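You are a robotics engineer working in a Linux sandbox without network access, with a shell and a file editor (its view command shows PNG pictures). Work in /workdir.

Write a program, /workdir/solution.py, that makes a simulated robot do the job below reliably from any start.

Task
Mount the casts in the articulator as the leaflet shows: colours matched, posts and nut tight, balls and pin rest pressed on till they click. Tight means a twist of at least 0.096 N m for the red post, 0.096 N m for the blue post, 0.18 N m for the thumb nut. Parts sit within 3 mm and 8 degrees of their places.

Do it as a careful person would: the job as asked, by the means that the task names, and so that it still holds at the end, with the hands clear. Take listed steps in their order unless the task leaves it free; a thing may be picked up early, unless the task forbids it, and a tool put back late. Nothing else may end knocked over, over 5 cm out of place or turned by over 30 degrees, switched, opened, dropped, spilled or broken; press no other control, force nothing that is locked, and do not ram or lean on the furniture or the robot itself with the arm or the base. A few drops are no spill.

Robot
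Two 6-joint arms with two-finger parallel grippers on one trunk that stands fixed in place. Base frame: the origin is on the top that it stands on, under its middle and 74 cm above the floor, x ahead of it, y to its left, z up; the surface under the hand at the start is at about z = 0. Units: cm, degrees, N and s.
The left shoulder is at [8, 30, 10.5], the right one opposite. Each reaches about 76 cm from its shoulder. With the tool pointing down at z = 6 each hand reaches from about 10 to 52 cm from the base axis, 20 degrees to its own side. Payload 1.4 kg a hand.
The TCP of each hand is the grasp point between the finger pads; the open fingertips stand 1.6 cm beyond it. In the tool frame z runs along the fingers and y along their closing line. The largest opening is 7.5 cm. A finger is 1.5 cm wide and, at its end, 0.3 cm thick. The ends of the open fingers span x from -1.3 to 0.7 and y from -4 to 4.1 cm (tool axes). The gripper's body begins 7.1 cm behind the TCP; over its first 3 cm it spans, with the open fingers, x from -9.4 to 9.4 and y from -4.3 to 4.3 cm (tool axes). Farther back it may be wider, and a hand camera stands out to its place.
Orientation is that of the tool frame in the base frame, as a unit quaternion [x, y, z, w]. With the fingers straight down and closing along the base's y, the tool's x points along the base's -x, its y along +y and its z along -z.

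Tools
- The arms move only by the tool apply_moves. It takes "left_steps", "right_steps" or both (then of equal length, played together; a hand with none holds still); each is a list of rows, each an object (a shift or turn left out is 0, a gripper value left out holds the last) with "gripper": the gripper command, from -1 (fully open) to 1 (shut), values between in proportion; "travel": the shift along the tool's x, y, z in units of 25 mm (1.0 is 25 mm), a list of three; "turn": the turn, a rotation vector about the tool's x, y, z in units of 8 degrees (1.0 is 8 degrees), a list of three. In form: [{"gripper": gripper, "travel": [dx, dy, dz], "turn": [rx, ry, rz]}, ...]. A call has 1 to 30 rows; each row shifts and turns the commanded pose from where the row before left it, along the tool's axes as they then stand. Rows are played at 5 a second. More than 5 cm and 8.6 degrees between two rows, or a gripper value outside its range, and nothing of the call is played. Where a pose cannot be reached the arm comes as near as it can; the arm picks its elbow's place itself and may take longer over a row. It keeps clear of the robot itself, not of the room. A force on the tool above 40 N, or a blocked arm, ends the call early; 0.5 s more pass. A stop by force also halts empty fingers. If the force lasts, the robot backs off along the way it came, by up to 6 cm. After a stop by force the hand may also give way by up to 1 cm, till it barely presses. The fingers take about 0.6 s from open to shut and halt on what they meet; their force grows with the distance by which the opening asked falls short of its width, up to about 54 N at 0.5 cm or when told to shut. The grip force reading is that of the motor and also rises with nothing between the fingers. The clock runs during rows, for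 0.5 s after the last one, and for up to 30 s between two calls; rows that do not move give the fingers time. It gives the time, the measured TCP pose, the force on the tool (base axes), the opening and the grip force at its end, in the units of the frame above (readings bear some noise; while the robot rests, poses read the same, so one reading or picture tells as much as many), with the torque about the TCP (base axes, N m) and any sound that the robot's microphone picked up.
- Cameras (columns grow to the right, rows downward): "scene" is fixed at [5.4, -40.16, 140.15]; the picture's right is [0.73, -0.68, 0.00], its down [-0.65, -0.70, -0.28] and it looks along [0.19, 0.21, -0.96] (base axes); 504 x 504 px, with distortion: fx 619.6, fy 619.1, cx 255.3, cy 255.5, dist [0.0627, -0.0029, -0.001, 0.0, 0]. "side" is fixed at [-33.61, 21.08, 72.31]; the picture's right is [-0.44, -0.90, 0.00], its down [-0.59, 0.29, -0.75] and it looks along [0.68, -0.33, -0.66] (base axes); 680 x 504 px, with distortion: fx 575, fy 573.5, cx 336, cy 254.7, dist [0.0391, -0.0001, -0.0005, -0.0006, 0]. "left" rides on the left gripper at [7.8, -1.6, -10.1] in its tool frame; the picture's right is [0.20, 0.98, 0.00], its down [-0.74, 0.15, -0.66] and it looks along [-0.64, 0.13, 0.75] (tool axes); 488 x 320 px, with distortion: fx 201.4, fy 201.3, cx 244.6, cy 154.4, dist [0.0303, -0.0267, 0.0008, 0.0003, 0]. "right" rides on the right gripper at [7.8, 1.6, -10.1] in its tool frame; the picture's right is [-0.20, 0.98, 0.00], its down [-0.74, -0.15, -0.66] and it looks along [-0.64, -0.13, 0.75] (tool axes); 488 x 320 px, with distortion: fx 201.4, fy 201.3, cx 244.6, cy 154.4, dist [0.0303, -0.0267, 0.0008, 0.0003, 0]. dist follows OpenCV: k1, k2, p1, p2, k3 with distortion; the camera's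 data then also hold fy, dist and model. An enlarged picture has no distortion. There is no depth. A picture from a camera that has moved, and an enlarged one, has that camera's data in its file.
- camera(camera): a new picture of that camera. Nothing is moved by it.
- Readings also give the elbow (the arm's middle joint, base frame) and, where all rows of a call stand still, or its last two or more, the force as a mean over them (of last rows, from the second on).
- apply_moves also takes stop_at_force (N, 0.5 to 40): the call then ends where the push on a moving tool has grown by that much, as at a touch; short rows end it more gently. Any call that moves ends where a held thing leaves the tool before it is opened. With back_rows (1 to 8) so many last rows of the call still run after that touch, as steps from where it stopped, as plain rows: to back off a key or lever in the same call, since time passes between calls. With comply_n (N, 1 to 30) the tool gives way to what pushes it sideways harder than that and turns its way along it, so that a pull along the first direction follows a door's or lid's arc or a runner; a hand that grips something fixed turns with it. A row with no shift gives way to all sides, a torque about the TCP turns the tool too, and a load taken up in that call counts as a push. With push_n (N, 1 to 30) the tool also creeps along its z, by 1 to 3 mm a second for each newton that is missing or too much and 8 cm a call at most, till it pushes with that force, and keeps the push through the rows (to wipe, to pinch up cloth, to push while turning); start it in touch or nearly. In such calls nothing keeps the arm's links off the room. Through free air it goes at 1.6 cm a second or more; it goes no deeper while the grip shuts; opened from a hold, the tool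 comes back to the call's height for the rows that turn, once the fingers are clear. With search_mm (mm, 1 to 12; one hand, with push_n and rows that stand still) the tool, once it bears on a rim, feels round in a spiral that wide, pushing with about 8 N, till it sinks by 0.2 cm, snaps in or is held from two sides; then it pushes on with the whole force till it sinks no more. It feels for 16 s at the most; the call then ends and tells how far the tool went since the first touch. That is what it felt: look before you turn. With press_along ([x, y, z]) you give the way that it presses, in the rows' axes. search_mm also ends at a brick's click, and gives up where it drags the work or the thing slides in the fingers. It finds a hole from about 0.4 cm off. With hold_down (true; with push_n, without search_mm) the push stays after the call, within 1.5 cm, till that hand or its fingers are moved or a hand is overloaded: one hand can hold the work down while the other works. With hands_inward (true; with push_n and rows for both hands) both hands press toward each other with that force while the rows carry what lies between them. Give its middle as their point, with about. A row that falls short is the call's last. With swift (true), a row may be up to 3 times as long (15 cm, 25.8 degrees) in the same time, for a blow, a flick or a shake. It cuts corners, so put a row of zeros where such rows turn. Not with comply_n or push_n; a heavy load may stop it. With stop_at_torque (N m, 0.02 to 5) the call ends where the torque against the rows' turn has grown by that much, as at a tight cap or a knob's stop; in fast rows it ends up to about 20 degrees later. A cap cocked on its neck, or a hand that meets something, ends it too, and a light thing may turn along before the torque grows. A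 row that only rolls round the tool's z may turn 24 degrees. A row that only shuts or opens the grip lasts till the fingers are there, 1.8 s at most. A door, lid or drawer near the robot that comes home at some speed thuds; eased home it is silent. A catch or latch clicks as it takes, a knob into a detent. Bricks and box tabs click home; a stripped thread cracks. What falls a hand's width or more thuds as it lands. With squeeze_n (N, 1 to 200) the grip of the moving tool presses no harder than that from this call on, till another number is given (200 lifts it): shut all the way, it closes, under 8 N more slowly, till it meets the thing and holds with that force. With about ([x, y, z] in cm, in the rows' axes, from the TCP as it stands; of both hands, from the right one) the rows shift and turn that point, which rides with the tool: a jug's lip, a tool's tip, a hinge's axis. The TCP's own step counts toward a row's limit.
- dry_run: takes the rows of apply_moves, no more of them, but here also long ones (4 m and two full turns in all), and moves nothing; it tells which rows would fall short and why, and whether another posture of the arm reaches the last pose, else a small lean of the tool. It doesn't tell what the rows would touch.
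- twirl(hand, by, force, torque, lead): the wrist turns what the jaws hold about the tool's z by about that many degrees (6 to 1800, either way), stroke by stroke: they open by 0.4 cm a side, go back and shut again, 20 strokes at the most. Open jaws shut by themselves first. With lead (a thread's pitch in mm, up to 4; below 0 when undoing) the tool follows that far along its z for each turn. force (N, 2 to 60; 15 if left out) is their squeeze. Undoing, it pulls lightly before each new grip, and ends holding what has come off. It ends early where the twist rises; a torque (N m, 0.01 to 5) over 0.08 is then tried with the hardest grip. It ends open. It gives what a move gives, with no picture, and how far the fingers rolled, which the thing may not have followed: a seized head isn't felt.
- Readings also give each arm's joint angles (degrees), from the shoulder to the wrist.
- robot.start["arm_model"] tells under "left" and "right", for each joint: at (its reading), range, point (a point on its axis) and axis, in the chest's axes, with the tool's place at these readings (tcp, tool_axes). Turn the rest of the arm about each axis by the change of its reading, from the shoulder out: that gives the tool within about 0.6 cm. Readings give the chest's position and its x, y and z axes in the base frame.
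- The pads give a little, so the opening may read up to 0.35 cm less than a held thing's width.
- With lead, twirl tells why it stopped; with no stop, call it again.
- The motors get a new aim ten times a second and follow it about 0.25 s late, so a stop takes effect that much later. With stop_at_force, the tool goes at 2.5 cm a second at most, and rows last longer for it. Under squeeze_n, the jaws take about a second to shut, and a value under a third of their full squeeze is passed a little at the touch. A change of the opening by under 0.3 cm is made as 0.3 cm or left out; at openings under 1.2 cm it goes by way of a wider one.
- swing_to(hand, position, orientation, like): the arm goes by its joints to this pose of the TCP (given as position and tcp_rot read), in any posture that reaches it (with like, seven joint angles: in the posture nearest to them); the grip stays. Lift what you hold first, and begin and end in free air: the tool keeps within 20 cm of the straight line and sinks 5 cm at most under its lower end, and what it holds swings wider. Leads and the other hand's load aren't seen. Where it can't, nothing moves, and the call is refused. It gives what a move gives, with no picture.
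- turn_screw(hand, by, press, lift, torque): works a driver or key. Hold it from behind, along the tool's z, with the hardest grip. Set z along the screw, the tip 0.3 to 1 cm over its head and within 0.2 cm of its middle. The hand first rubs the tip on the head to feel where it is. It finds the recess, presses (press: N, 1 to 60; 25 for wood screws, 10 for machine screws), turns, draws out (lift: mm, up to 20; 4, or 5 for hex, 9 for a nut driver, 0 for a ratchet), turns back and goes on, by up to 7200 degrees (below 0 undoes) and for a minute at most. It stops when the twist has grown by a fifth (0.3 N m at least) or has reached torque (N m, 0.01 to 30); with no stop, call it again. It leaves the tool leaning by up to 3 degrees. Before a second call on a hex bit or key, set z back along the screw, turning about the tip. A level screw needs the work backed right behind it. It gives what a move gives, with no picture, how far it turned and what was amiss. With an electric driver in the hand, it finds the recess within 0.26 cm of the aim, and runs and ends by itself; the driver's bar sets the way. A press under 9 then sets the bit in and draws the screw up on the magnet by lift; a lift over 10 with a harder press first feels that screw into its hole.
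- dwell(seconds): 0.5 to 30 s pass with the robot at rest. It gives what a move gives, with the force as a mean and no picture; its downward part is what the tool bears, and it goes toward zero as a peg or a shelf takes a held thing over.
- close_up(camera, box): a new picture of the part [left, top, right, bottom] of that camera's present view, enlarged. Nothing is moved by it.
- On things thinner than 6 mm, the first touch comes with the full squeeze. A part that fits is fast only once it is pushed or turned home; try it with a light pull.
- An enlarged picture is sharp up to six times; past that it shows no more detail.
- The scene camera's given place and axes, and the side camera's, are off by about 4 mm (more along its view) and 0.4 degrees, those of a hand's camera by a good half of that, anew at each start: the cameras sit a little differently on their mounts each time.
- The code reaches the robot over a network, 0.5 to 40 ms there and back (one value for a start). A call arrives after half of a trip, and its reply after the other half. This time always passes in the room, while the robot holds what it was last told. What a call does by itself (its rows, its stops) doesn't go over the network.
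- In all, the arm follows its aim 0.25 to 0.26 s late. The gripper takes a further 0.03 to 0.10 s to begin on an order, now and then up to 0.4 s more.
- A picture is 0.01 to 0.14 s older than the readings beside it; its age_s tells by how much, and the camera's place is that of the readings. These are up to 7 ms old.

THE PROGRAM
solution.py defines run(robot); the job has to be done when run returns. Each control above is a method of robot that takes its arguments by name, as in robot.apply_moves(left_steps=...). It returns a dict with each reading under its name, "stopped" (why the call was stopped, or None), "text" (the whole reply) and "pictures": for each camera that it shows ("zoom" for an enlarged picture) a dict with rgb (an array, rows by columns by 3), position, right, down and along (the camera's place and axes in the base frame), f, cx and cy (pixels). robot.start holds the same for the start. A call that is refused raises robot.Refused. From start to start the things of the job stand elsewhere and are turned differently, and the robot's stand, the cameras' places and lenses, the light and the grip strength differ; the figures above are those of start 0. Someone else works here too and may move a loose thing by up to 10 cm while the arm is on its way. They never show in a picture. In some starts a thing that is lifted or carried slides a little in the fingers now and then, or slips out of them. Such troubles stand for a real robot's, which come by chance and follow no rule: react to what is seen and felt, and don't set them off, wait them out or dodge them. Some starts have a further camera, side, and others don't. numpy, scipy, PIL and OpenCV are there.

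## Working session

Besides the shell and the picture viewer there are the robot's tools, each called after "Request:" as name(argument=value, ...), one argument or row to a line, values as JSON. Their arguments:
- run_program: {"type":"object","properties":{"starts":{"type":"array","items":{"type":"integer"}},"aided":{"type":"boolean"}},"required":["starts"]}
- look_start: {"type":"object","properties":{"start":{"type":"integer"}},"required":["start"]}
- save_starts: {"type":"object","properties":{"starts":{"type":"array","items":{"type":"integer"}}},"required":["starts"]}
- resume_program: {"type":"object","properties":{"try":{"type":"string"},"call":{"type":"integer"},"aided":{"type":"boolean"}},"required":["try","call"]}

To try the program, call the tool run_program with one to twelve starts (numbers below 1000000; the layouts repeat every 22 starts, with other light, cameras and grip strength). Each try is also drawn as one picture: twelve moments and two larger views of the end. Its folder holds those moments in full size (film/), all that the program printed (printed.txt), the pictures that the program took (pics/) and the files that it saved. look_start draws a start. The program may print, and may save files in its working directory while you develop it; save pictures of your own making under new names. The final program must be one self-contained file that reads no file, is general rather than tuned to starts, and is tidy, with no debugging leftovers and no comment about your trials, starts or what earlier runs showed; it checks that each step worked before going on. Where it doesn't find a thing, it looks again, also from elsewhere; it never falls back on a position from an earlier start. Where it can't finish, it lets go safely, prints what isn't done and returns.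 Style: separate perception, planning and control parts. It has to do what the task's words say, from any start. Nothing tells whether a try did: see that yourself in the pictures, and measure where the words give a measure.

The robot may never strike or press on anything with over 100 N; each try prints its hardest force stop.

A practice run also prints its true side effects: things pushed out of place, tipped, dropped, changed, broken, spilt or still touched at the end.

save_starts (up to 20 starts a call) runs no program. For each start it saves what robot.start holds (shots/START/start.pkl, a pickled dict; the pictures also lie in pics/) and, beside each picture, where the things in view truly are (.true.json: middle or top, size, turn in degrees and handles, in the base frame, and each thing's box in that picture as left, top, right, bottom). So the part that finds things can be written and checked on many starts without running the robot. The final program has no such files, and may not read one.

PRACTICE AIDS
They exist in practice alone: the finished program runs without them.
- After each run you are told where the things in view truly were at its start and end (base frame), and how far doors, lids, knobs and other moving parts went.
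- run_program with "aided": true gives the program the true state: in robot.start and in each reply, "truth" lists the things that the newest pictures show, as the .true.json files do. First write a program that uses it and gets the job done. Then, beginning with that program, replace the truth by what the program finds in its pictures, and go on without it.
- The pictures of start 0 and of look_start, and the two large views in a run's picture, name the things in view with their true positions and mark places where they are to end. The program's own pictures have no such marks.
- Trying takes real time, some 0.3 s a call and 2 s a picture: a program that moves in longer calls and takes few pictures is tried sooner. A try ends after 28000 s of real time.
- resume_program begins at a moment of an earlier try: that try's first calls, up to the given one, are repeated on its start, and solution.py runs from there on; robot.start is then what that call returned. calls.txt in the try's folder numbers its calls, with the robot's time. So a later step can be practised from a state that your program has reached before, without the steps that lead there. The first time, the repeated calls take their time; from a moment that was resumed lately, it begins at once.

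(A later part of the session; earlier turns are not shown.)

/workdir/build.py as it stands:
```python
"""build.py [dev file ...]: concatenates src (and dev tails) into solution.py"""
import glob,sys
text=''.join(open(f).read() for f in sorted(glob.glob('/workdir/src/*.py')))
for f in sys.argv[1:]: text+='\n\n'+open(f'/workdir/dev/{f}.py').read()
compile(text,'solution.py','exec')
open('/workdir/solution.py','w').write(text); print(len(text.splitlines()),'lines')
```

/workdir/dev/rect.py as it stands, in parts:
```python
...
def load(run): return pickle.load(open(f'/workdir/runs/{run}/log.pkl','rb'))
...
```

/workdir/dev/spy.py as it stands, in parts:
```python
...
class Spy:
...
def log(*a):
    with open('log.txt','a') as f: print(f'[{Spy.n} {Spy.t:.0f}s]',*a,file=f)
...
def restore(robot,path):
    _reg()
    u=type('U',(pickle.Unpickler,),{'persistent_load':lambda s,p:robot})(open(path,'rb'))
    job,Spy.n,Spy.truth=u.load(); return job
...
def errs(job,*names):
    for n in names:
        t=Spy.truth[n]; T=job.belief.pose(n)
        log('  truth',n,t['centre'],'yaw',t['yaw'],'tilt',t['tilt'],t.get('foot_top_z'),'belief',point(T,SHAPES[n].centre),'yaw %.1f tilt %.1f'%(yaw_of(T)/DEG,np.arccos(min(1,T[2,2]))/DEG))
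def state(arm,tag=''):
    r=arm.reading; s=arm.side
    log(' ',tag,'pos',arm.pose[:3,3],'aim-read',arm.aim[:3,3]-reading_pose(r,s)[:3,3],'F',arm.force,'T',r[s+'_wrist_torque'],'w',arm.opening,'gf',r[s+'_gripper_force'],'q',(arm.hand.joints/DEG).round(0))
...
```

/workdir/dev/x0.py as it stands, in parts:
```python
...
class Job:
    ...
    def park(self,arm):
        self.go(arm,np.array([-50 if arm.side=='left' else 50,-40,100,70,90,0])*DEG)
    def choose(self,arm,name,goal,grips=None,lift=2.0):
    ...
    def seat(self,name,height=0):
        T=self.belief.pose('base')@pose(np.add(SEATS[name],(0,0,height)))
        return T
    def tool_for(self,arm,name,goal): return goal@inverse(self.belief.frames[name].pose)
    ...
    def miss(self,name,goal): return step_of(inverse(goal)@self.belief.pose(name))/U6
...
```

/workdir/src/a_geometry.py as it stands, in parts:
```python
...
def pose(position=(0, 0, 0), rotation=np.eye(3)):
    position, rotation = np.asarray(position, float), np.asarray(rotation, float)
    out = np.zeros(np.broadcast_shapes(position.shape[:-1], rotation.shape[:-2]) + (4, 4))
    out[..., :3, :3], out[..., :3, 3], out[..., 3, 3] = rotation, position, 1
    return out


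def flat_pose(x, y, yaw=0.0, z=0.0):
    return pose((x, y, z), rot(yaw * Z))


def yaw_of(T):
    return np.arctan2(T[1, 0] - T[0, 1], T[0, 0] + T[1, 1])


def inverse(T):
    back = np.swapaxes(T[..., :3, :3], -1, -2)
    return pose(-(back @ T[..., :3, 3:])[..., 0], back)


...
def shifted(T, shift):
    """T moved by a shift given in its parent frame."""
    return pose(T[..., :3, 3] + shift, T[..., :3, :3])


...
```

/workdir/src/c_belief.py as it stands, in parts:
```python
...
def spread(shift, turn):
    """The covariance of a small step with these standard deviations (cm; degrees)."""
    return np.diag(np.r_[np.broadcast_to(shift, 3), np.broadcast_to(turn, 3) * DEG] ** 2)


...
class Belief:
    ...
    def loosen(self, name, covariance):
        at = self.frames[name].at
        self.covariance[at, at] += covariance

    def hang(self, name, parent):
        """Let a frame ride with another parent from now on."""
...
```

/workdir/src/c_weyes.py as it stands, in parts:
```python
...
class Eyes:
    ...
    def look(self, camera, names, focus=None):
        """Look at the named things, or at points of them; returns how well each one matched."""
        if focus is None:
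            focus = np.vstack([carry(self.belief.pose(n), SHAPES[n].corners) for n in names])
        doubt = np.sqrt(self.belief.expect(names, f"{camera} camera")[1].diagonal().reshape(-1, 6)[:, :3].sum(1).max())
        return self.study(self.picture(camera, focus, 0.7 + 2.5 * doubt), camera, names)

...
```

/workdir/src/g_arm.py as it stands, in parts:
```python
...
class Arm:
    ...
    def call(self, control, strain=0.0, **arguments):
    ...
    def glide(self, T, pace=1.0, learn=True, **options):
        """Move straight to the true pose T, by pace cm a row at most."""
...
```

```bash
cd /workdir && cat runs/012_start16/log.txt; python3 dev/view.py 012_start16 9-55 4
```

```text
[5 8s]   look left 0.3s: base m0.76 l226 d0.94 | beam m0.00 l0 d0.92 | lower cast m0.23 l11 d1.01 | upper cast m0.76 l34 d1.27 | wax bite m0.79 l20 d1.24 | orange plate m0.85 l5 d1.41
[7 11s]   look left 0.2s: base m0.75 l117 d0.64 | board m0.73 l47 d0.50 | beam m0.48 l7 d0.42 | incisal pin m0.47 l7 d0.49 | upper cast m0.77 l6 d0.60 | orange plate m0.98 l3 d0.71
[7 11s] cal [-1.13 -0.38 -0.17] [-0.06 -0.17  0.01 -1.41  1.44 -0.23]
[7 11s]   truth base [19.6, -3.1, 1.4] yaw 102.0 tilt 0 [0.0, 2.7] belief [19.57 -3.17  1.5 ] yaw 102.3 tilt 0.0
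[7 11s] CHECKPOINT cal call 7
[7 11s] choose red post 11 best 0.97
[9 14s]   look left 0.1s: red post m0.80 l24 d0.57 | beam m0.65 l31 d0.84 | blue post m0.77 l25 d0.65
[11 15s]   look left 0.1s: red post m0.83 l26 d0.09 | beam m0.59 l11 d0.10 | blue post m0.82 l17 d0.10
[13 17s]   settle True 1
[14 17s]   look left 0.1s: red post m0.84 l33 d0.07 | upper arm m0.00 l0 d0.07 | beam m0.58 l5 d0.07 | blue post m0.77 l21 d0.07
[14 17s]   grip miss [-0.01  0.05 -0.01 -0.15  0.13  0.01]
[15 19s]   closed pos [25.76 21.32  6.63] aim-read [ 0.   -0.07  0.14] F [-0.43  0.13 -0.33] T [-0.02, 0.0, 0.0] w 1.71 gf 23.8 q [ 23.   1. 117.  64.  89.  -1.]
[16 20s]   lifted pos [25.82 21.22  9.05] aim-read [-0.02  0.02  0.36] F [ 0.9  0.7 -1.7] T [-0.06, -0.05, -0.01] w 1.71 gf 23.4 q [ 23.  -0. 113.  69.  89.  -1.]
[17 20s]   look left 0.1s: red post m0.75 l26 d0.15 | upper arm m0.00 l0 d0.10 | beam m0.59 l18 d0.08 | blue post m0.76 l33 d0.05 | blue ball m0.00 l0 d0.10
[17 20s]   slip [-0.    0.16 -0.02  0.25  0.07 -0.03]
[17 20s]   truth red post [25.8, 21.3, 7.6] yaw -99.0 tilt 1 [3.2, 12.0] belief [25.86 21.33  7.63] yaw -99.0 tilt 0.4
[17 20s] CHECKPOINT picked call 17
[18 23s]     > apply_moves {'left hand out of reach, approached as far as the arm can': 'row 12 (row 12: the arm would meet the other arm; short by 0.6 cm and 1.0 degrees)'}
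[19 23s]   look left 0.2s: base m0.76 l125 d0.22 | red post m0.78 l28 d0.01 | board m0.76 l6 d0.24
[20 24s]     > apply_moves {'left hand out of reach, approached as far as the arm can': 'row 1 (row 1: the arm would meet the other arm; short by 1.2 cm and 1.0 degrees)'}
[21 25s]     > apply_moves {'left hand out of reach, approached as far as the arm can': 'row 1 (row 1: the arm would meet the other arm; short by 1.5 cm and 1.0 degrees)'}
[22 25s]     > apply_moves {'left hand out of reach, approached as far as the arm can': 'row 1 (row 1: the arm would meet the other arm; short by 1.5 cm and 1.0 degrees)'}
[23 26s]     > apply_moves {'left hand out of reach, approached as far as the arm can': 'row 1 (row 1: the arm would meet the other arm; short by 1.5 cm and 1.0 degrees)'}
[24 27s]     > apply_moves {'left hand out of reach, approached as far as the arm can': 'row 1 (row 1: the arm would meet the other arm; short by 1.5 cm and 1.0 degrees)'}
[25 27s]   look left 0.1s: base m0.77 l90 d0.03 | red post m0.82 l14 d0.01 | green plate m0.85 l20 d0.13
[25 27s]   line up False 5 [-0.03  0.89  1.31  0.43 -0.33 -0.13]
[26 28s]     > apply_moves {'left hand out of reach, approached as far as the arm can': 'row 1 (row 1: the arm would meet the other arm; short by 1.5 cm and 1.0 degrees)'}
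[27 29s]     > apply_moves {'left hand out of reach, approached as far as the arm can': 'row 1 (row 1: the arm would meet the other arm; short by 1.5 cm and 1.0 degrees)'}
[28 29s]     > apply_moves {'left hand out of reach, approached as far as the arm can': 'row 1 (row 1: the arm would meet the other arm; short by 1.5 cm and 1.0 degrees)'}
[29 30s]     > apply_moves {'left hand out of reach, approached as far as the arm can': 'row 1 (row 1: the arm would meet the other arm; short by 1.5 cm and 1.0 degrees)'}
[30 31s]     > apply_moves {'left hand out of reach, approached as far as the arm can': 'row 1 (row 1: the arm would meet the other arm; short by 1.5 cm and 1.0 degrees)'}
[31 31s]   look left 0.1s: base m0.77 l90 d0.01 | red post m0.82 l14 d0.00 | green plate m0.81 l18 d0.01
[31 31s]   line up False 5 [-0.03  0.89  1.31  0.48 -0.34 -0.14]
[32 32s]     > apply_moves {'left hand out of reach, approached as far as the arm can': 'row 1 (row 1: the arm would meet the other arm; short by 1.5 cm and 1.0 degrees)'}
[33 32s]     > apply_moves {'left hand out of reach, approached as far as the arm can': 'row 1 (row 1: the arm would meet the other arm; short by 1.5 cm and 1.0 degrees)'}
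[34 33s]     > apply_moves {'left hand out of reach, approached as far as the arm can': 'row 1 (row 1: the arm would meet the other arm; short by 1.5 cm and 1.0 degrees)'}
[35 34s]     > apply_moves {'left hand out of reach, approached as far as the arm can': 'row 1 (row 1: the arm would meet the other arm; short by 1.5 cm and 1.0 degrees)'}
[36 35s]     > apply_moves {'left hand out of reach, approached as far as the arm can': 'row 1 (row 1: the arm would meet the other arm; short by 1.5 cm and 1.0 degrees)'}
[37 35s]   look left 0.1s: base m0.77 l90 d0.01 | red post m0.83 l14 d0.00 | green plate m0.83 l18 d0.01
[37 35s]   line up False 5 [-0.03  0.88  1.3   0.52 -0.34 -0.15]
[38 36s]     > apply_moves {'left hand out of reach, approached as far as the arm can': 'row 1 (row 1: the arm would meet the other arm; short by 1.5 cm and 1.0 degrees)'}
[39 36s]     > apply_moves {'left hand out of reach, approached as far as the arm can': 'row 1 (row 1: the arm would meet the other arm; short by 1.5 cm and 1.0 degrees)'}
[40 37s]     > apply_moves {'left hand out of reach, approached as far as the arm can': 'row 1 (row 1: the arm would meet the other arm; short by 1.5 cm and 1.0 degrees)'}
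[41 38s]     > apply_moves {'left hand out of reach, approached as far as the arm can': 'row 1 (row 1: the arm would meet the other arm; short by 1.5 cm and 1.0 degrees)'}
[42 38s]     > apply_moves {'left hand out of reach, approached as far as the arm can': 'row 1 (row 1: the arm would meet the other arm; short by 1.5 cm and 1.0 degrees)'}
[43 38s]   look left 0.2s: base m0.76 l91 d0.03 | red post m0.85 l14 d0.00 | green plate m0.85 l21 d0.03
[43 38s]   line up False 5 [-0.03  0.87  1.3   0.55 -0.26 -0.17]
[43 38s] CHECKPOINT lined call 43
[44 39s]     > apply_moves {'left hand out of reach, approached as far as the arm can': 'row 1 (row 1: the arm would meet the other arm; short by 1.0 cm and 1.0 degrees)'}
[44 39s]   h1.1 pos [15.05 -9.43 10.25] aim-read [-4.9  -1.14 -5.43] F [-0.1  2.3  0.2] T [-0.03, 0.01, -0.01] w 1.71 gf 23.7 q [69. 29. 73. 81. 89. 96.]
[45 39s]   look left 0.1s: base m0.76 l98 d0.01 | red post m0.76 l22 d0.01
[45 39s]    at [-0.04  0.87  2.8   0.56 -0.25 -0.16]
[45 39s]   truth red post [15.0, -9.3, 8.6] yaw -48.0 tilt 0 [4.2, 13.0] belief [15.01 -9.37  8.71] yaw -47.9 tilt 0.5
[46 40s]     > apply_moves {'left hand out of reach, approached as far as the arm can': 'row 1 (row 1: the arm would meet the other arm; short by 0.7 cm and 0.0 degrees)'}
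[46 40s]   h0.8 pos [15.04 -9.43 10.25] aim-read [-4.9  -1.14 -5.43] F [-0.4  2.1 -1.5] T [-0.05, 0.0, 0.05] w 1.71 gf 23.7 q [69. 29. 73. 81. 89. 96.]
[47 40s]   look left 0.1s: base m0.76 l97 d0.00 | red post m0.77 l22 d0.00
[47 40s]    at [-0.04  0.87  2.8   0.58 -0.24 -0.16]
[47 40s]   truth red post [15.0, -9.3, 8.6] yaw -48.0 tilt 0 [4.2, 13.0] belief [15.   -9.38  8.71] yaw -47.9 tilt 0.5
[48 41s]     > apply_moves {'left hand out of reach, approached as far as the arm can': 'row 1 (row 1: the arm would meet the other arm; short by 0.6 cm and 0.0 degrees)'}
[48 41s]   h0.5 pos [15.04 -9.44 10.25] aim-read [-4.9  -1.14 -5.43] F [-1.1  0.9 -1.2] T [-0.07, 0.03, 0.0] w 1.71 gf 23.6 q [69. 29. 73. 81. 89. 96.]
[49 41s]   look left 0.1s: base m0.77 l97 d0.01 | red post m0.77 l22 d0.00
[49 41s]    at [-0.04  0.86  2.8   0.59 -0.24 -0.16]
[49 41s]   truth red post [15.0, -9.3, 8.6] yaw -48.0 tilt 0 [4.2, 13.0] belief [15.   -9.38  8.71] yaw -47.9 tilt 0.5
[50 42s]     > apply_moves {'left hand out of reach, approached as far as the arm can': 'row 1 (row 1: the arm would meet the other arm; short by 0.7 cm and 0.0 degrees)'}
[50 42s]   h0.2 pos [15.04 -9.44 10.25] aim-read [-4.9  -1.14 -5.43] F [-0.3  2.1 -1.6] T [-0.03, 0.0, 0.02] w 1.71 gf 24.1 q [69. 29. 73. 81. 89. 96.]
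[51 42s]   look left 0.1s: base m0.76 l97 d0.00 | red post m0.77 l22 d0.00
[51 42s]    at [-0.04  0.86  2.81  0.6  -0.23 -0.16]
[51 42s]   truth red post [15.0, -9.3, 8.6] yaw -48.0 tilt 0 [4.2, 13.0] belief [15.   -9.38  8.72] yaw -47.9 tilt 0.6
[52 43s]     > apply_moves {'left hand out of reach, approached as far as the arm can': 'row 1 (row 1: the arm would meet the other arm; short by 0.6 cm and 0.0 degrees)'}
[52 43s]   h-0.1 pos [15.04 -9.44 10.25] aim-read [-4.9  -1.14 -5.43] F [-0.3  2.2 -1.2] T [-0.03, 0.01, -0.06] w 1.71 gf 23.7 q [69. 29. 73. 81. 89. 96.]
[53 43s]   look left 0.1s: base m0.76 l97 d0.00 | red post m0.77 l22 d0.00
[53 43s]    at [-0.04  0.86  2.81  0.62 -0.22 -0.16]
[53 43s]   truth red post [15.0, -9.3, 8.6] yaw -48.0 tilt 0 [4.2, 13.0] belief [15.   -9.38  8.72] yaw -47.9 tilt 0.6
[54 44s]     > apply_moves {'left hand out of reach, approached as far as the arm can': 'row 1 (row 1: the arm would meet the other arm; short by 0.6 cm and 0.0 degrees)'}
[54 44s]   h-0.4 pos [15.04 -9.44 10.25] aim-read [-4.9  -1.14 -5.43] F [-0.8  1.1 -1.4] T [-0.03, 0.0, 0.0] w 1.71 gf 23.9 q [69. 29. 73. 81. 89. 96.]
[55 44s]   look left 0.1s: base m0.76 l97 d0.00 | red post m0.77 l22 d0.00
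[55 44s]    at [-0.04  0.86  2.81  0.62 -0.22 -0.16]
[55 44s]   truth red post [15.0, -9.3, 8.6] yaw -48.0 tilt 0 [4.2, 13.0] belief [14.99 -9.38  8.72] yaw -47.9 tilt 0.6
[55 44s] CHECKPOINT on call 55
```

View /workdir/pics/m1.png

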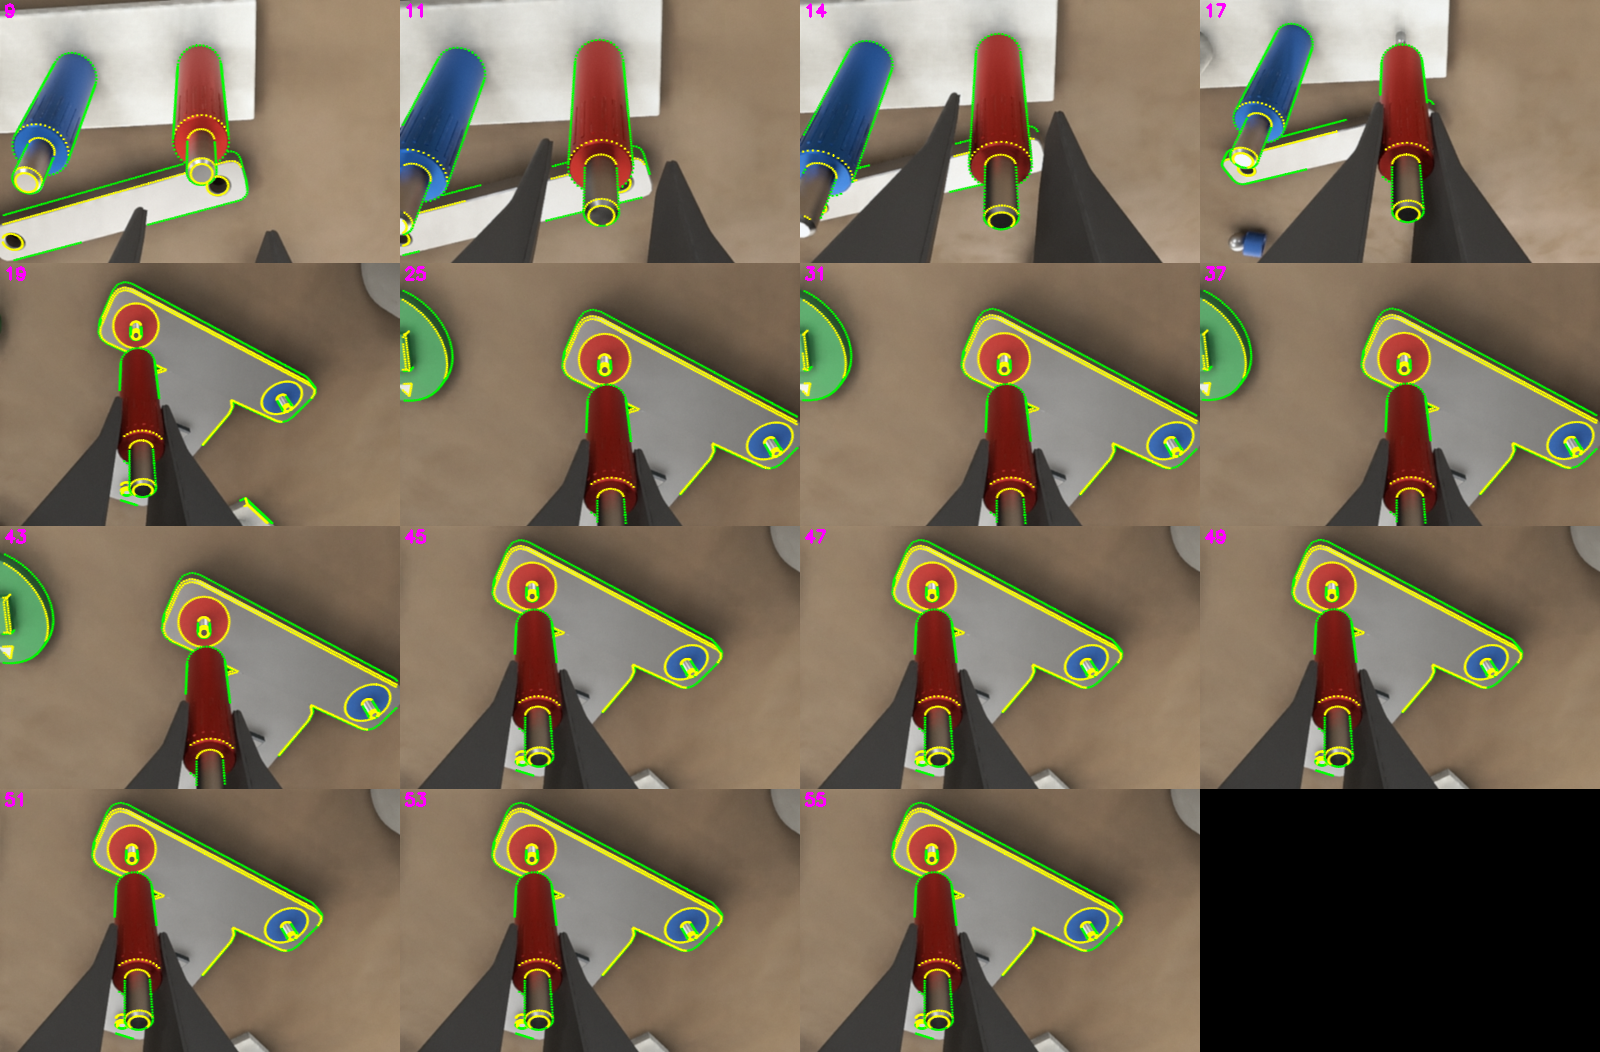

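View /workdir/runs/012_start16/film.png

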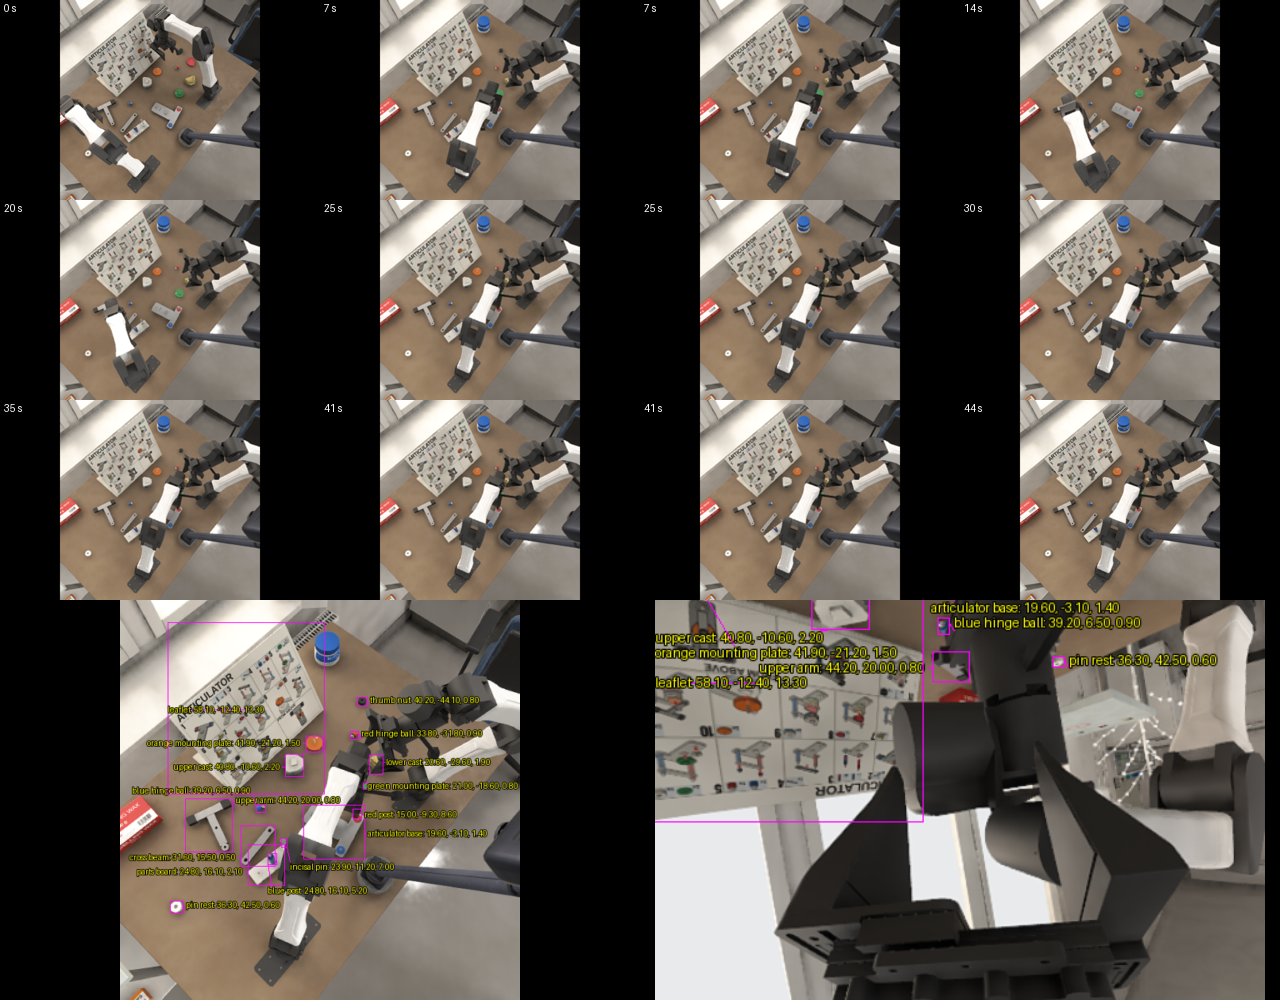

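```bash
cd /workdir && python3 - <<'E'
import pickle,numpy as np
np.set_printoptions(precision=2,suppress=True)
s=pickle.load(open('shots/16/start.pkl','rb'))
for k,v in s['arm_model']['left'].items(): print(k,np.array(v) if not isinstance(v,str) else v)
E
cat runs/012_start16/calls.txt | head -20 | cut -c1-200
```

```text
at [ 0.38 25.58  0.   76.23 79.59 89.73  0.43]
range [[-148.  173.]
 [ -88.  118.]
 [   0.    0.]
 [   2.  175.]
 [ -88.   88.]
 [   2.  178.]
 [-118.  118.]]
point [[ 6.   30.   -4.09]
 [ 8.   29.98  0.  ]
 [ 8.   29.98  0.  ]
 [19.4  29.91 23.82]
 [44.61 29.74 24.68]
 [48.37 29.72 17.18]
 [44.34 29.73 13.75]]
axis [[ 0.    0.   -1.  ]
 [ 0.01  1.    0.  ]
 [ 0.    0.    0.  ]
 [ 0.01  1.    0.  ]
 [ 0.01  1.    0.  ]
 [ 1.   -0.01 -0.02]
 [ 0.02  0.    1.  ]]
slides [False False False False False False False]
tcp [39.62 29.67  0.76]
tool_axes [[-1.   -0.    0.02]
 [-0.    1.   -0.  ]
 [-0.02 -0.   -1.  ]]
1 0.8 s swing_to
2 3.8 s apply_moves
3 4.5 s swing_to
4 7.5 s apply_moves
5 7.5 s close_up
6 10.8 s apply_moves
7 10.8 s close_up
8 13.6 s apply_moves
9 13.6 s close_up
10 15.1 s apply_moves
11 15.1 s close_up
12 16.4 s apply_moves
13 17.1 s apply_moves
14 17.1 s close_up
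15 18.6 s apply_moves
16 19.7 s apply_moves
17 19.7 s close_up
18 23.0 s apply_moves
19 23.0 s close_up
20 24.0 s apply_moves
```

```bash
cd /workdir && sed -i "s/np.array(\[-50 if arm.side=='left' else 50,-40,100,70,90,0\])/np.array([-50,-30,110,75,90,0])/" dev/x0.py && python3 build.py spy x0 x1 && python3 - <<'E'
import pickle,numpy as np
np.set_printoptions(precision=2,suppress=True)
s=pickle.load(open('/workdir/shots/16/start.pkl','rb'))
print(np.array(s['arm_model']['right']['axis']),s['arm_model']['right']['range'])
E
```

```text
1446 lines
[[ 0.    0.    1.  ]
 [-0.01  1.    0.  ]
 [ 0.    0.    0.  ]
 [-0.01  1.    0.  ]
 [-0.01  1.    0.  ]
 [-1.   -0.01  0.03]
 [-0.03  0.01 -1.  ]] [[-148.0, 173.0], [-88.0, 118.0], [0.0, 0.0], [2.0, 175.0], [-88.0, 88.0], [2.0, 178.0], [-118.0, 118.0]]
```

Request:
run_program(
  starts=[16],
  aided=true,
)

```text
start 16: the program ran to its end; ended at 43 s after 46 calls; force stops 0; side effects: wj red post is still touched; picture: runs/013_start16/film.png
truly, at the start (base frame, cm): articulator base middle [19.6, -3.1, 1.4], turned 102.0 degrees; cross beam middle [31.6, 15.5, 0.5], turned -85.0 degrees; green mounting plate middle [21.0, -18.6, 0.8], turned 132.0 degrees; lower cast middle [20.6, -29.6, 1.9], turned -117.0 degrees; wax bite middle [29.7, -41.5, 0.5], turned 132.0 degrees; upper cast middle [40.8, -10.6, 2.2], turned -45.0 degrees; orange mounting plate middle [41.9, -21.2, 1.5], turned 17.0 degrees; upper arm middle [44.2, 20.0, 0.8], turned -110.0 degrees; incisal pin middle [23.9, 11.1, 7.0], turned -99.0 degrees; red post middle [25.6, 21.3, 5.2], turned -99.0 degrees; red hinge ball middle [33.8, -31.8, 0.9], turned 81.0 degrees; blue post middle [24.8, 16.1, 5.2], turned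 -99.0 degrees; blue hinge ball middle [39.2, 6.5, 0.9], turned -116.0 degrees; pin rest middle [36.3, 42.5, 0.6], turned -133.0 degrees; thumb nut middle [40.2, -44.1, 0.8], turned -70.0 degrees; parts board middle [24.8, 16.1, 2.1], turned -99.0 degrees
truly, at the end (base frame, cm): articulator base middle [19.6, -3.1, 1.4], turned 102.0 degrees; cross beam middle [31.6, 15.5, 0.5], turned -85.0 degrees; green mounting plate middle [21.0, -18.6, 0.8], turned 132.0 degrees; lower cast middle [20.6, -29.6, 1.9], turned -117.0 degrees; wax bite middle [29.7, -41.5, 0.5], turned 132.0 degrees; upper cast middle [40.8, -10.6, 2.2], turned -45.0 degrees; orange mounting plate middle [41.9, -21.2, 1.5], turned 17.0 degrees; upper arm middle [44.2, 20.0, 0.8], turned -110.0 degrees; incisal pin middle [23.9, 11.1, 7.0], turned -99.0 degrees; red post middle [14.5, -9.9, 6.3], turned -48.0 degrees; red hinge ball middle [33.8, -31.8, 0.9], turned 81.0 degrees; blue post middle [24.8, 16.1, 5.2], turned -99.0 degrees; blue hinge ball middle [39.2, 6.5, 0.9], turned -116.0 degrees; pin rest middle [36.3, 42.5, 0.6], turned -133.0 degrees; thumb nut middle [40.2, -44.1, 0.8], turned -70.0 degrees; parts board middle [24.8, 16.1, 2.1], turned -99.0 degrees
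```

```bash
cd /workdir && sed -n '15,$p' runs/013_start16/log.txt | cut -c1-220; python3 dev/view.py 013_start16 19-55 4
```

```text
[19 24s]   look left 0.1s: red post m0.68 l27 d0.08 | upper arm m0.00 l0 d0.09 | beam m0.47 l19 d0.08 | blue post m0.76 l33 d0.06 | blue ball m0.00 l0 d0.09
[19 24s]   slip [-0.04 -0.08 -0.02 -0.41 -0.11 -0.  ]
[19 24s]   truth red post [25.9, 21.1, 7.6] yaw -100.0 tilt 1 [3.2, 12.0] belief [25.83 21.2   7.65] yaw -99.2 tilt 0.6
[19 24s] CHECKPOINT picked call 19
[21 28s]   look left 0.2s: base m0.76 l112 d0.18 | red post m0.76 l28 d0.01 | board m0.93 l4 d0.22
[26 31s]   look left 0.1s: base m0.76 l87 d0.11 | red post m0.75 l22 d0.00 | green plate m0.87 l28 d0.12
[26 31s]   line up True 4 [ 0.05  0.06 -0.07  0.01 -0.13 -0.15]
[31 34s]   look left 0.1s: base m0.77 l86 d0.08 | red post m0.76 l22 d0.00 | green plate m0.85 l27 d0.09
[31 34s]   line up True 4 [-0.06  0.04 -0.    0.1   0.04  0.03]
[34 36s]   look left 0.1s: base m0.76 l86 d0.05 | red post m0.75 l22 d0.00 | green plate m0.86 l27 d0.06
[34 36s]   line up True 2 [ 0.03  0.04 -0.02  0.07 -0.09 -0.  ]
[34 36s] CHECKPOINT lined call 34
[35 37s]   h1.1 pos [14.43 -9.9   8.61] aim-read [-0.1  -0.09 -0.08] F [ 0.3 -0.3 -0.3] T [0.03, 0.01, -0.04] w 1.71 gf 24.0 q [70. 29. 77. 76. 88. 97.]
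[36 37s]   look left 0.1s: base m0.76 l84 d0.05 | red post m0.77 l22 d0.00
[36 37s]    at [-0.02 -0.01  1.12 -0.06  0.03  0.02]
[36 37s]   truth red post [14.5, -9.9, 6.9] yaw -48.0 tilt 0 [2.5, 11.4] belief [14.49 -9.91  7.04] yaw -47.9 tilt 0.3
[37 38s]   h0.8 pos [14.44 -9.88  8.26] aim-read [-0.12 -0.09 -0.08] F [-2.   4.8 -1.3] T [-0.05, 0.0, 0.02] w 1.71 gf 23.8 q [70. 29. 78. 75. 88. 97.]
[38 38s]   look left 0.1s: base m0.76 l82 d0.01 | red post m0.70 l22 d0.00
[38 38s]    at [-0.07  0.02  0.78  0.01  0.12 -0.01]
[38 38s]   truth red post [14.4, -9.8, 6.6] yaw -48.0 tilt 0 [2.2, 11.0] belief [14.47 -9.87  6.7 ] yaw -47.9 tilt 0.3
[39 39s]   h0.5 pos [14.47 -9.89  8.08] aim-read [-0.07 -0.08 -0.19] F [-1.6  1.2  1. ] T [0.08, 0.04, 0.04] w 1.71 gf 24.1 q [70. 29. 78. 74. 88. 97.]
[40 39s]   look left 0.1s: base m0.75 l82 d0.03 | red post m0.69 l22 d0.00
[40 39s]    at [-0.05  0.01  0.6   0.03  0.01  0.01]
[40 39s]   truth red post [14.4, -9.9, 6.4] yaw -48.0 tilt 0 [2.0, 10.8] belief [14.48 -9.88  6.52] yaw -47.9 tilt 0.2
[41 40s]   h0.2 pos [14.45 -9.93  7.93] aim-read [ 0.01 -0.01 -0.42] F [ 0.7 -2.   3.8] T [0.22, -0.02, 0.0] w 1.71 gf 24.0 q [70. 29. 78. 74. 88. 97.]
[42 40s]   look left 0.1s: base m0.76 l82 d0.02 | red post m0.65 l22 d0.00
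[42 40s]    at [-0.01 -0.    0.45  0.01 -0.07 -0.03]
[42 40s]   truth red post [14.5, -9.9, 6.3] yaw -48.0 tilt 0 [1.9, 10.7] belief [14.49 -9.92  6.38] yaw -47.9 tilt 0.2
[43 42s]   h-0.1 pos [14.49 -9.92  7.9 ] aim-read [ 0.01 -0.02 -0.71] F [ 1.2 -3.5  6.1] T [0.28, -0.06, 0.03] w 1.71 gf 23.7 q [70. 29. 78. 74. 88. 97.]
[44 42s]   look left 0.1s: base m0.75 l82 d0.03 | red post m0.63 l21 d0.00
[44 42s]    at [-0.01  0.01  0.43  0.01 -0.03 -0.04]
[44 42s]   truth red post [14.5, -9.9, 6.3] yaw -48.0 tilt 0 [1.9, 10.7] belief [14.5  -9.92  6.35] yaw -47.9 tilt 0.2
[45 43s]   h-0.4 pos [14.42 -9.93  7.91] aim-read [ 0.05 -0.03 -1.01] F [ 0.8 -2.1  5.9] T [0.33, 0.02, -0.06] w 1.71 gf 24.2 q [70. 28. 80. 73. 88. 97.]
[46 43s]   look left 0.1s: base m0.76 l82 d0.05 | red post m0.54 l22 d0.00
[46 43s]    at [ 0.03 -0.04  0.44 -0.36 -0.59  0.16]
[46 43s]   truth red post [14.5, -9.9, 6.3] yaw -48.0 tilt 0 [1.9, 10.7] belief [14.48 -9.93  6.37] yaw -47.7 tilt 0.7
[46 43s] CHECKPOINT on call 46
```

View /workdir/pics/m1.png

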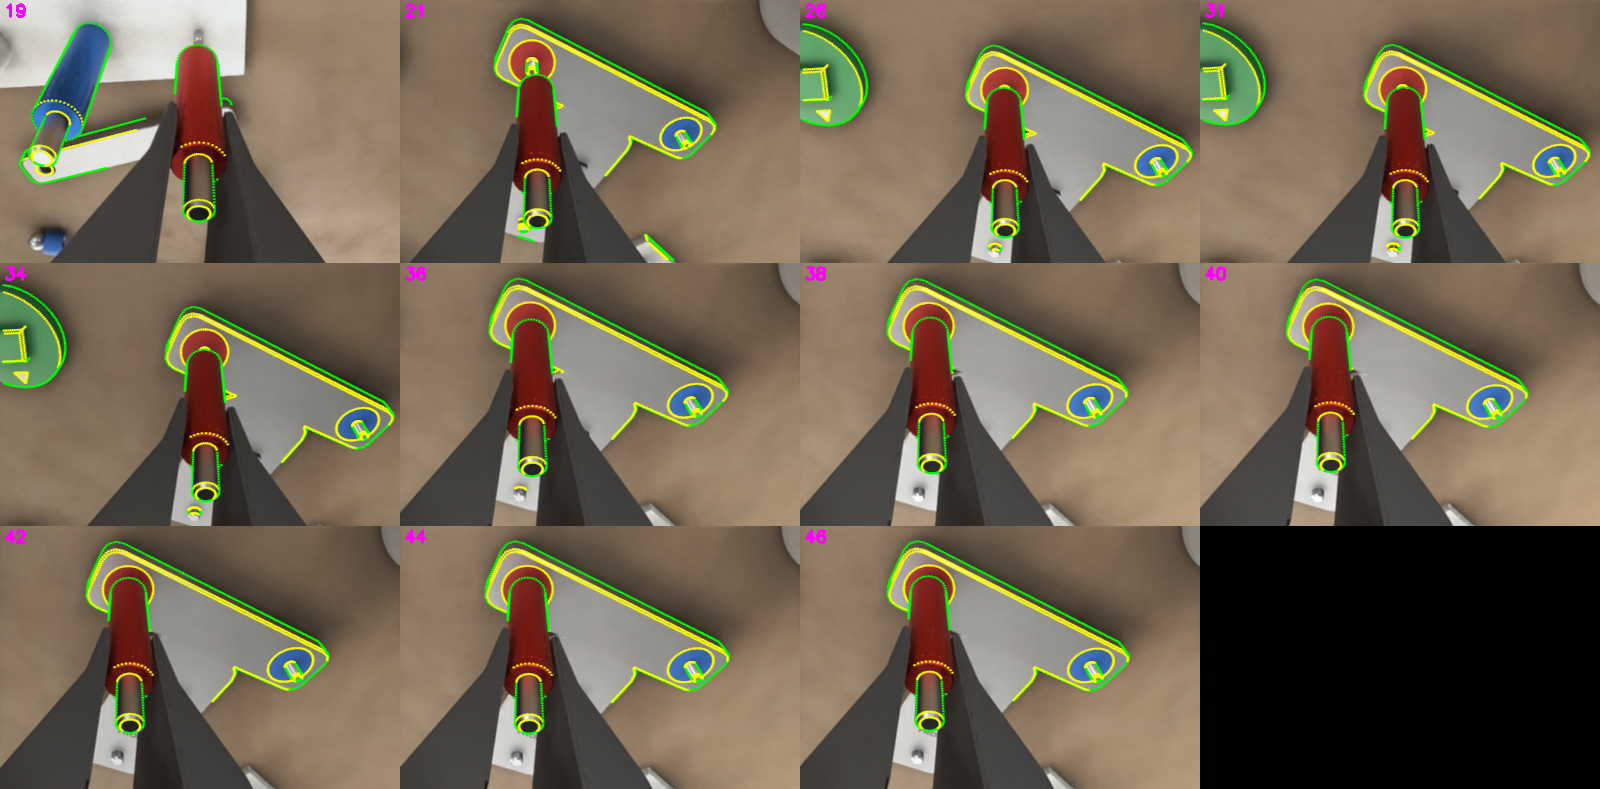

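```bash
cd /workdir && cat > dev/x2.py <<'E'
def run(robot):
    robot=Spy(robot); J=restore(robot,'/workdir/runs/013_start16/cp_lined.pkl'); arm=J.arms['left']; name='red post'
    Y_=flat_pose(0,0,yaw_of(inverse(J.belief.pose('base'))@J.belief.pose(name))); goal=lambda:J.seat(name)@Y_
    arm.glide(J.tool_for(arm,name,shifted(goal(),.25*Z)),.3,False); state(arm,'down'); J.eyes.look(arm.side,[name,'base']); log('   at',J.miss(name,goal())); errs(J,name)
    J.belief.hang(name,'base')
    for k in range(6):
        r=arm.call('twirl',hand='left',by=180,force=15,torque=.15,lead=1); log(r['text'][:600] if k==0 else ''); state(arm,'twirl')
        J.belief.loosen(name,spread((.02,.02,.2),(.5,.5,0))); J.eyes.look(arm.side,[name,'base']); log('   at',J.miss(name,goal())); errs(J,name,'base')
E
python3 build.py spy x0 x2
```

```text
1443 lines
```

Request:
resume_program(
  try="013_start16",
  call=34,
  aided=true,
)

```text
start 16: the program ran to its end; ended at 160 s after 14 calls; force stops 0; side effects: wj red post is still touched; picture: runs/014_start16/film.png
truly, at the start (base frame, cm): articulator base middle [19.6, -3.1, 1.4], turned 102.0 degrees; cross beam middle [31.6, 15.5, 0.5], turned -85.0 degrees; green mounting plate middle [21.0, -18.6, 0.8], turned 132.0 degrees; lower cast middle [20.6, -29.6, 1.9], turned -117.0 degrees; wax bite middle [29.7, -41.5, 0.5], turned 132.0 degrees; upper cast middle [40.8, -10.6, 2.2], turned -45.0 degrees; orange mounting plate middle [41.9, -21.2, 1.5], turned 17.0 degrees; upper arm middle [44.2, 20.0, 0.8], turned -110.0 degrees; incisal pin middle [23.9, 11.1, 7.0], turned -99.0 degrees; red post middle [25.6, 21.3, 5.2], turned -99.0 degrees; red hinge ball middle [33.8, -31.8, 0.9], turned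 81.0 degrees; blue post middle [24.8, 16.1, 5.2], turned -99.0 degrees; blue hinge ball middle [39.2, 6.5, 0.9], turned -116.0 degrees; pin rest middle [36.3, 42.5, 0.6], turned -133.0 degrees; thumb nut middle [40.2, -44.1, 0.8], turned -70.0 degrees; parts board middle [24.8, 16.1, 2.1], turned -99.0 degrees
truly, at the end (base frame, cm): articulator base middle [19.6, -3.2, 1.4], turned 103.0 degrees; cross beam middle [31.6, 15.5, 0.5], turned -85.0 degrees; green mounting plate middle [21.0, -18.6, 0.8], turned 132.0 degrees; lower cast middle [20.6, -29.6, 1.9], turned -117.0 degrees; wax bite middle [29.7, -41.5, 0.5], turned 132.0 degrees; upper cast middle [40.8, -10.6, 2.2], turned -45.0 degrees; orange mounting plate middle [41.9, -21.2, 1.5], turned 17.0 degrees; upper arm middle [44.2, 20.0, 0.8], turned -110.0 degrees; incisal pin middle [23.9, 11.1, 7.0], turned -99.0 degrees; red post middle [14.5, -10.0, 6.3], turned 140.0 degrees; red hinge ball middle [33.8, -31.8, 0.9], turned 81.0 degrees; blue post middle [24.8, 16.1, 5.2], turned -99.0 degrees; blue hinge ball middle [39.2, 6.5, 0.9], turned -116.0 degrees; pin rest middle [36.3, 42.5, 0.6], turned -133.0 degrees; thumb nut middle [40.2, -44.1, 0.8], turned -70.0 degrees; parts board middle [24.8, 16.1, 2.1], turned -99.0 degrees
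```

```bash
cd /workdir && cat runs/014_start16/log.txt | cut -c1-700; python3 dev/view.py 014_start16 19-55 4
```

```text
[35 38s]   down pos [14.49 -9.93  7.98] aim-read [-0.22 -0.08 -0.4 ] F [ 1.3 -4.   3. ] T [0.31, 0.08, -0.01] w 1.71 gf 23.3 q [70. 28. 79. 74. 88. 97.]
[36 38s]   look left 0.1s: base m0.76 l82 d0.04 | red post m0.66 l22 d0.00
[36 38s]    at [ 0.02 -0.01  0.49 -0.08 -0.33  0.1 ]
[36 38s]   truth red post [14.4, -9.9, 6.3] yaw -48.0 tilt 0 [1.9, 10.7] belief [14.49 -9.92  6.41] yaw -47.8 tilt 0.3
[37 46s]     > twirl {'fingers rolled': 180.0, 'strokes': 2}
[37 46s] time_s: 46.5
left_position: [15.19, -9.7, 8.27]
left_tcp_rot: [0.97, 0.242, -0.016, -0.021]
left_contact_force: [-0.1, -1.3, -0.1]
left_mean force: [0.32, -1.98, 0.93]
left_wrist_torque: [0.02, -0.02, 0.06]
left_grip_width: 2.85
left_gripper_force: 1.0
left_joint angles: [81.9, 36.9, 0.0, 65.1, 80.2, 87.9, -70.1]
left_elbow: [8.52, 12.29, 31.61]
right_position: [17.54, -43.81, 19.82]
right_tcp_rot: [0.414, 0.883, -0.094, 0.198]
right_contact_force: [0.5, 0.6, 1.0]
right_mean force: [0.63, 0.37, 0.72]
right_wrist_torque: [-0.02, 0.03, -0.06]
right_grip_width: 7.5
right_gripper_force: 0.0
right_
[37 46s]   twirl pos [ 14.56 -10.6    7.92] aim-read [-0.44  0.42 -0.25] F [ 0.32 -1.98  0.93] T [0.02, -0.02, 0.06] w 2.85 gf 1.0 q [ 82.  37.  65.  80.  88. -70.]
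[38 46s]   look left 0.2s: base m0.81 l108 d0.21 | red post m0.74 l21 d0.17 | green plate m0.82 l25 d0.26
[38 46s]    at [ 0.02  0.    0.39 -0.12  0.03  0.11]
[38 46s]   truth red post [14.4, -9.9, 6.3] yaw 134.0 tilt 0 [1.9, 10.7] belief [14.53 -9.95  6.32] yaw -47.8 tilt 0.4
[38 46s]   truth base [19.6, -3.2, 1.4] yaw 102.0 tilt 0 [0.0, 2.7] belief [19.64 -3.21  1.5 ] yaw 102.1 tilt 0.2
[39 108s]     > twirl {'fingers rolled': 3.0, 'strokes': 3}
[39 108s] 
[39 108s]   twirl pos [13.98 -9.96  5.72] aim-read [ 0.17 -0.13  2.17] F [ 0.34 -0.28  0.33] T [0.02, 0.0, 0.04] w 7.47 gf 0.0 q [  82.   26.   88.   68.   88. -118.]
[40 108s]   look left 0.2s: base m0.68 l104 d0.16 | red post m0.81 l18 d0.18 | green plate m0.78 l13 d0.16
[40 108s]    at [ 0.03 -0.02  0.37  0.03  0.12  0.12]
[40 108s]   truth red post [14.5, -10.0, 6.3] yaw 134.0 tilt 0 [1.9, 10.7] belief [14.52 -9.97  6.3 ] yaw -47.8 tilt 0.3
[40 108s]   truth base [19.6, -3.2, 1.4] yaw 103.0 tilt 0 [0.0, 2.7] belief [19.65 -3.21  1.5 ] yaw 102.1 tilt 0.2
[41 153s]     > twirl {'stopped': 'the grip shut on nothing', 'fingers rolled': 0.0, 'strokes': 1}
[41 153s] 
[41 153s]   twirl pos [13.17 -9.5   4.97] aim-read [ 0.01 -0.02  0.18] F [-0.1  -0.81 -0.05] T [0.01, -0.03, -0.01] w 0.0 gf 0.1 q [  83.   26.   89.   67.   87. -117.]
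[42 153s]   look left 0.1s: base m0.70 l107 d0.08 | red post m0.72 l24 d0.12 | green plate m0.71 l5 d0.11
[42 153s]    at [ 0.03 -0.02  0.42 -0.03  0.06  0.1 ]
[42 153s]   truth red post [14.5, -10.0, 6.3] yaw 140.0 tilt 0 [1.9, 10.7] belief [14.53 -9.97  6.35] yaw -47.8 tilt 0.3
[42 153s]   truth base [19.6, -3.2, 1.4] yaw 103.0 tilt 0 [0.0, 2.7] belief [19.65 -3.2   1.5 ] yaw 102.1 tilt 0.2
[43 155s]     > twirl {'stopped': 'the jaws are shut, and hold nothing', 'fingers rolled': 0.0, 'strokes': 0}
[43 155s] 
[43 155s]   twirl pos [13.12 -9.45  4.97] aim-read [ 0.01 -0.02  0.18] F [-0.05 -0.51 -0.22] T [0.0, 0.05, -0.02] w 0.0 gf 0.0 q [  83.   26.   89.   67.   87. -117.]
[44 155s]   look left 0.2s: base m0.71 l106 d0.01 | red post m0.71 l24 d0.02 | green plate m0.75 l5 d0.01
[44 155s]    at [ 0.03 -0.01  0.41  0.11 -0.2   0.09]
[44 155s]   truth red post [14.5, -10.0, 6.3] yaw 140.0 tilt 0 [1.9, 10.7] belief [14.51 -9.96  6.33] yaw -47.8 tilt 0.1
[44 155s]   truth base [19.6, -3.2, 1.4] yaw 103.0 tilt 0 [0.0, 2.7] belief [19.65 -3.2   1.5 ] yaw 102.1 tilt 0.2
[45 158s]     > twirl {'stopped': 'the jaws are shut, and hold nothing', 'fingers rolled': 0.0, 'strokes': 0}
[45 158s] 
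[45 158s]   twirl pos [13.12 -9.44  4.99] aim-read [ 0.01 -0.02  0.18] F [ 0.01 -0.36 -0.08] T [-0.03, -0.02, 0.0] w 0.0 gf 0.0 q [  83.   26.   89.   67.   87. -117.]
[46 158s]   look left 0.2s: base m0.72 l106 d0.01 | red post m0.70 l23 d0.06 | green plate m0.69 l5 d0.00
[46 158s]    at [ 0.03 -0.01  0.36  0.44 -0.64  0.08]
[46 158s]   truth red post [14.5, -10.0, 6.3] yaw 140.0 tilt 0 [1.9, 10.7] belief [14.47 -9.95  6.28] yaw -47.8 tilt 0.5
[46 158s]   truth base [19.6, -3.2, 1.4] yaw 103.0 tilt 0 [0.0, 2.7] belief [19.65 -3.2   1.5 ] yaw 102.1 tilt 0.2
[47 160s]     > twirl {'stopped': 'the jaws are shut, and hold nothing', 'fingers rolled': 0.0, 'strokes': 0}
[47 160s] 
[47 160s]   twirl pos [13.12 -9.43  4.99] aim-read [ 0.01 -0.02  0.18] F [ 0.21 -0.48  0.01] T [0.0, -0.05, 0.02] w 0.0 gf 0.0 q [  83.   26.   89.   67.   87. -117.]
[48 160s]   look left 0.1s: base m0.72 l106 d0.01 | red post m0.73 l22 d0.07 | green plate m0.67 l5 d0.00
[48 160s]    at [ 0.02 -0.02  0.31  0.79 -1.04  0.07]
[48 160s]   truth red post [14.5, -10.0, 6.3] yaw 140.0 tilt 0 [1.9, 10.7] belief [14.42 -9.94  6.23] yaw -47.8 tilt 1.1
[48 160s]   truth base [19.6, -3.2, 1.4] yaw 103.0 tilt 0 [0.0, 2.7] belief [19.65 -3.2   1.5 ] yaw 102.1 tilt 0.3
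```

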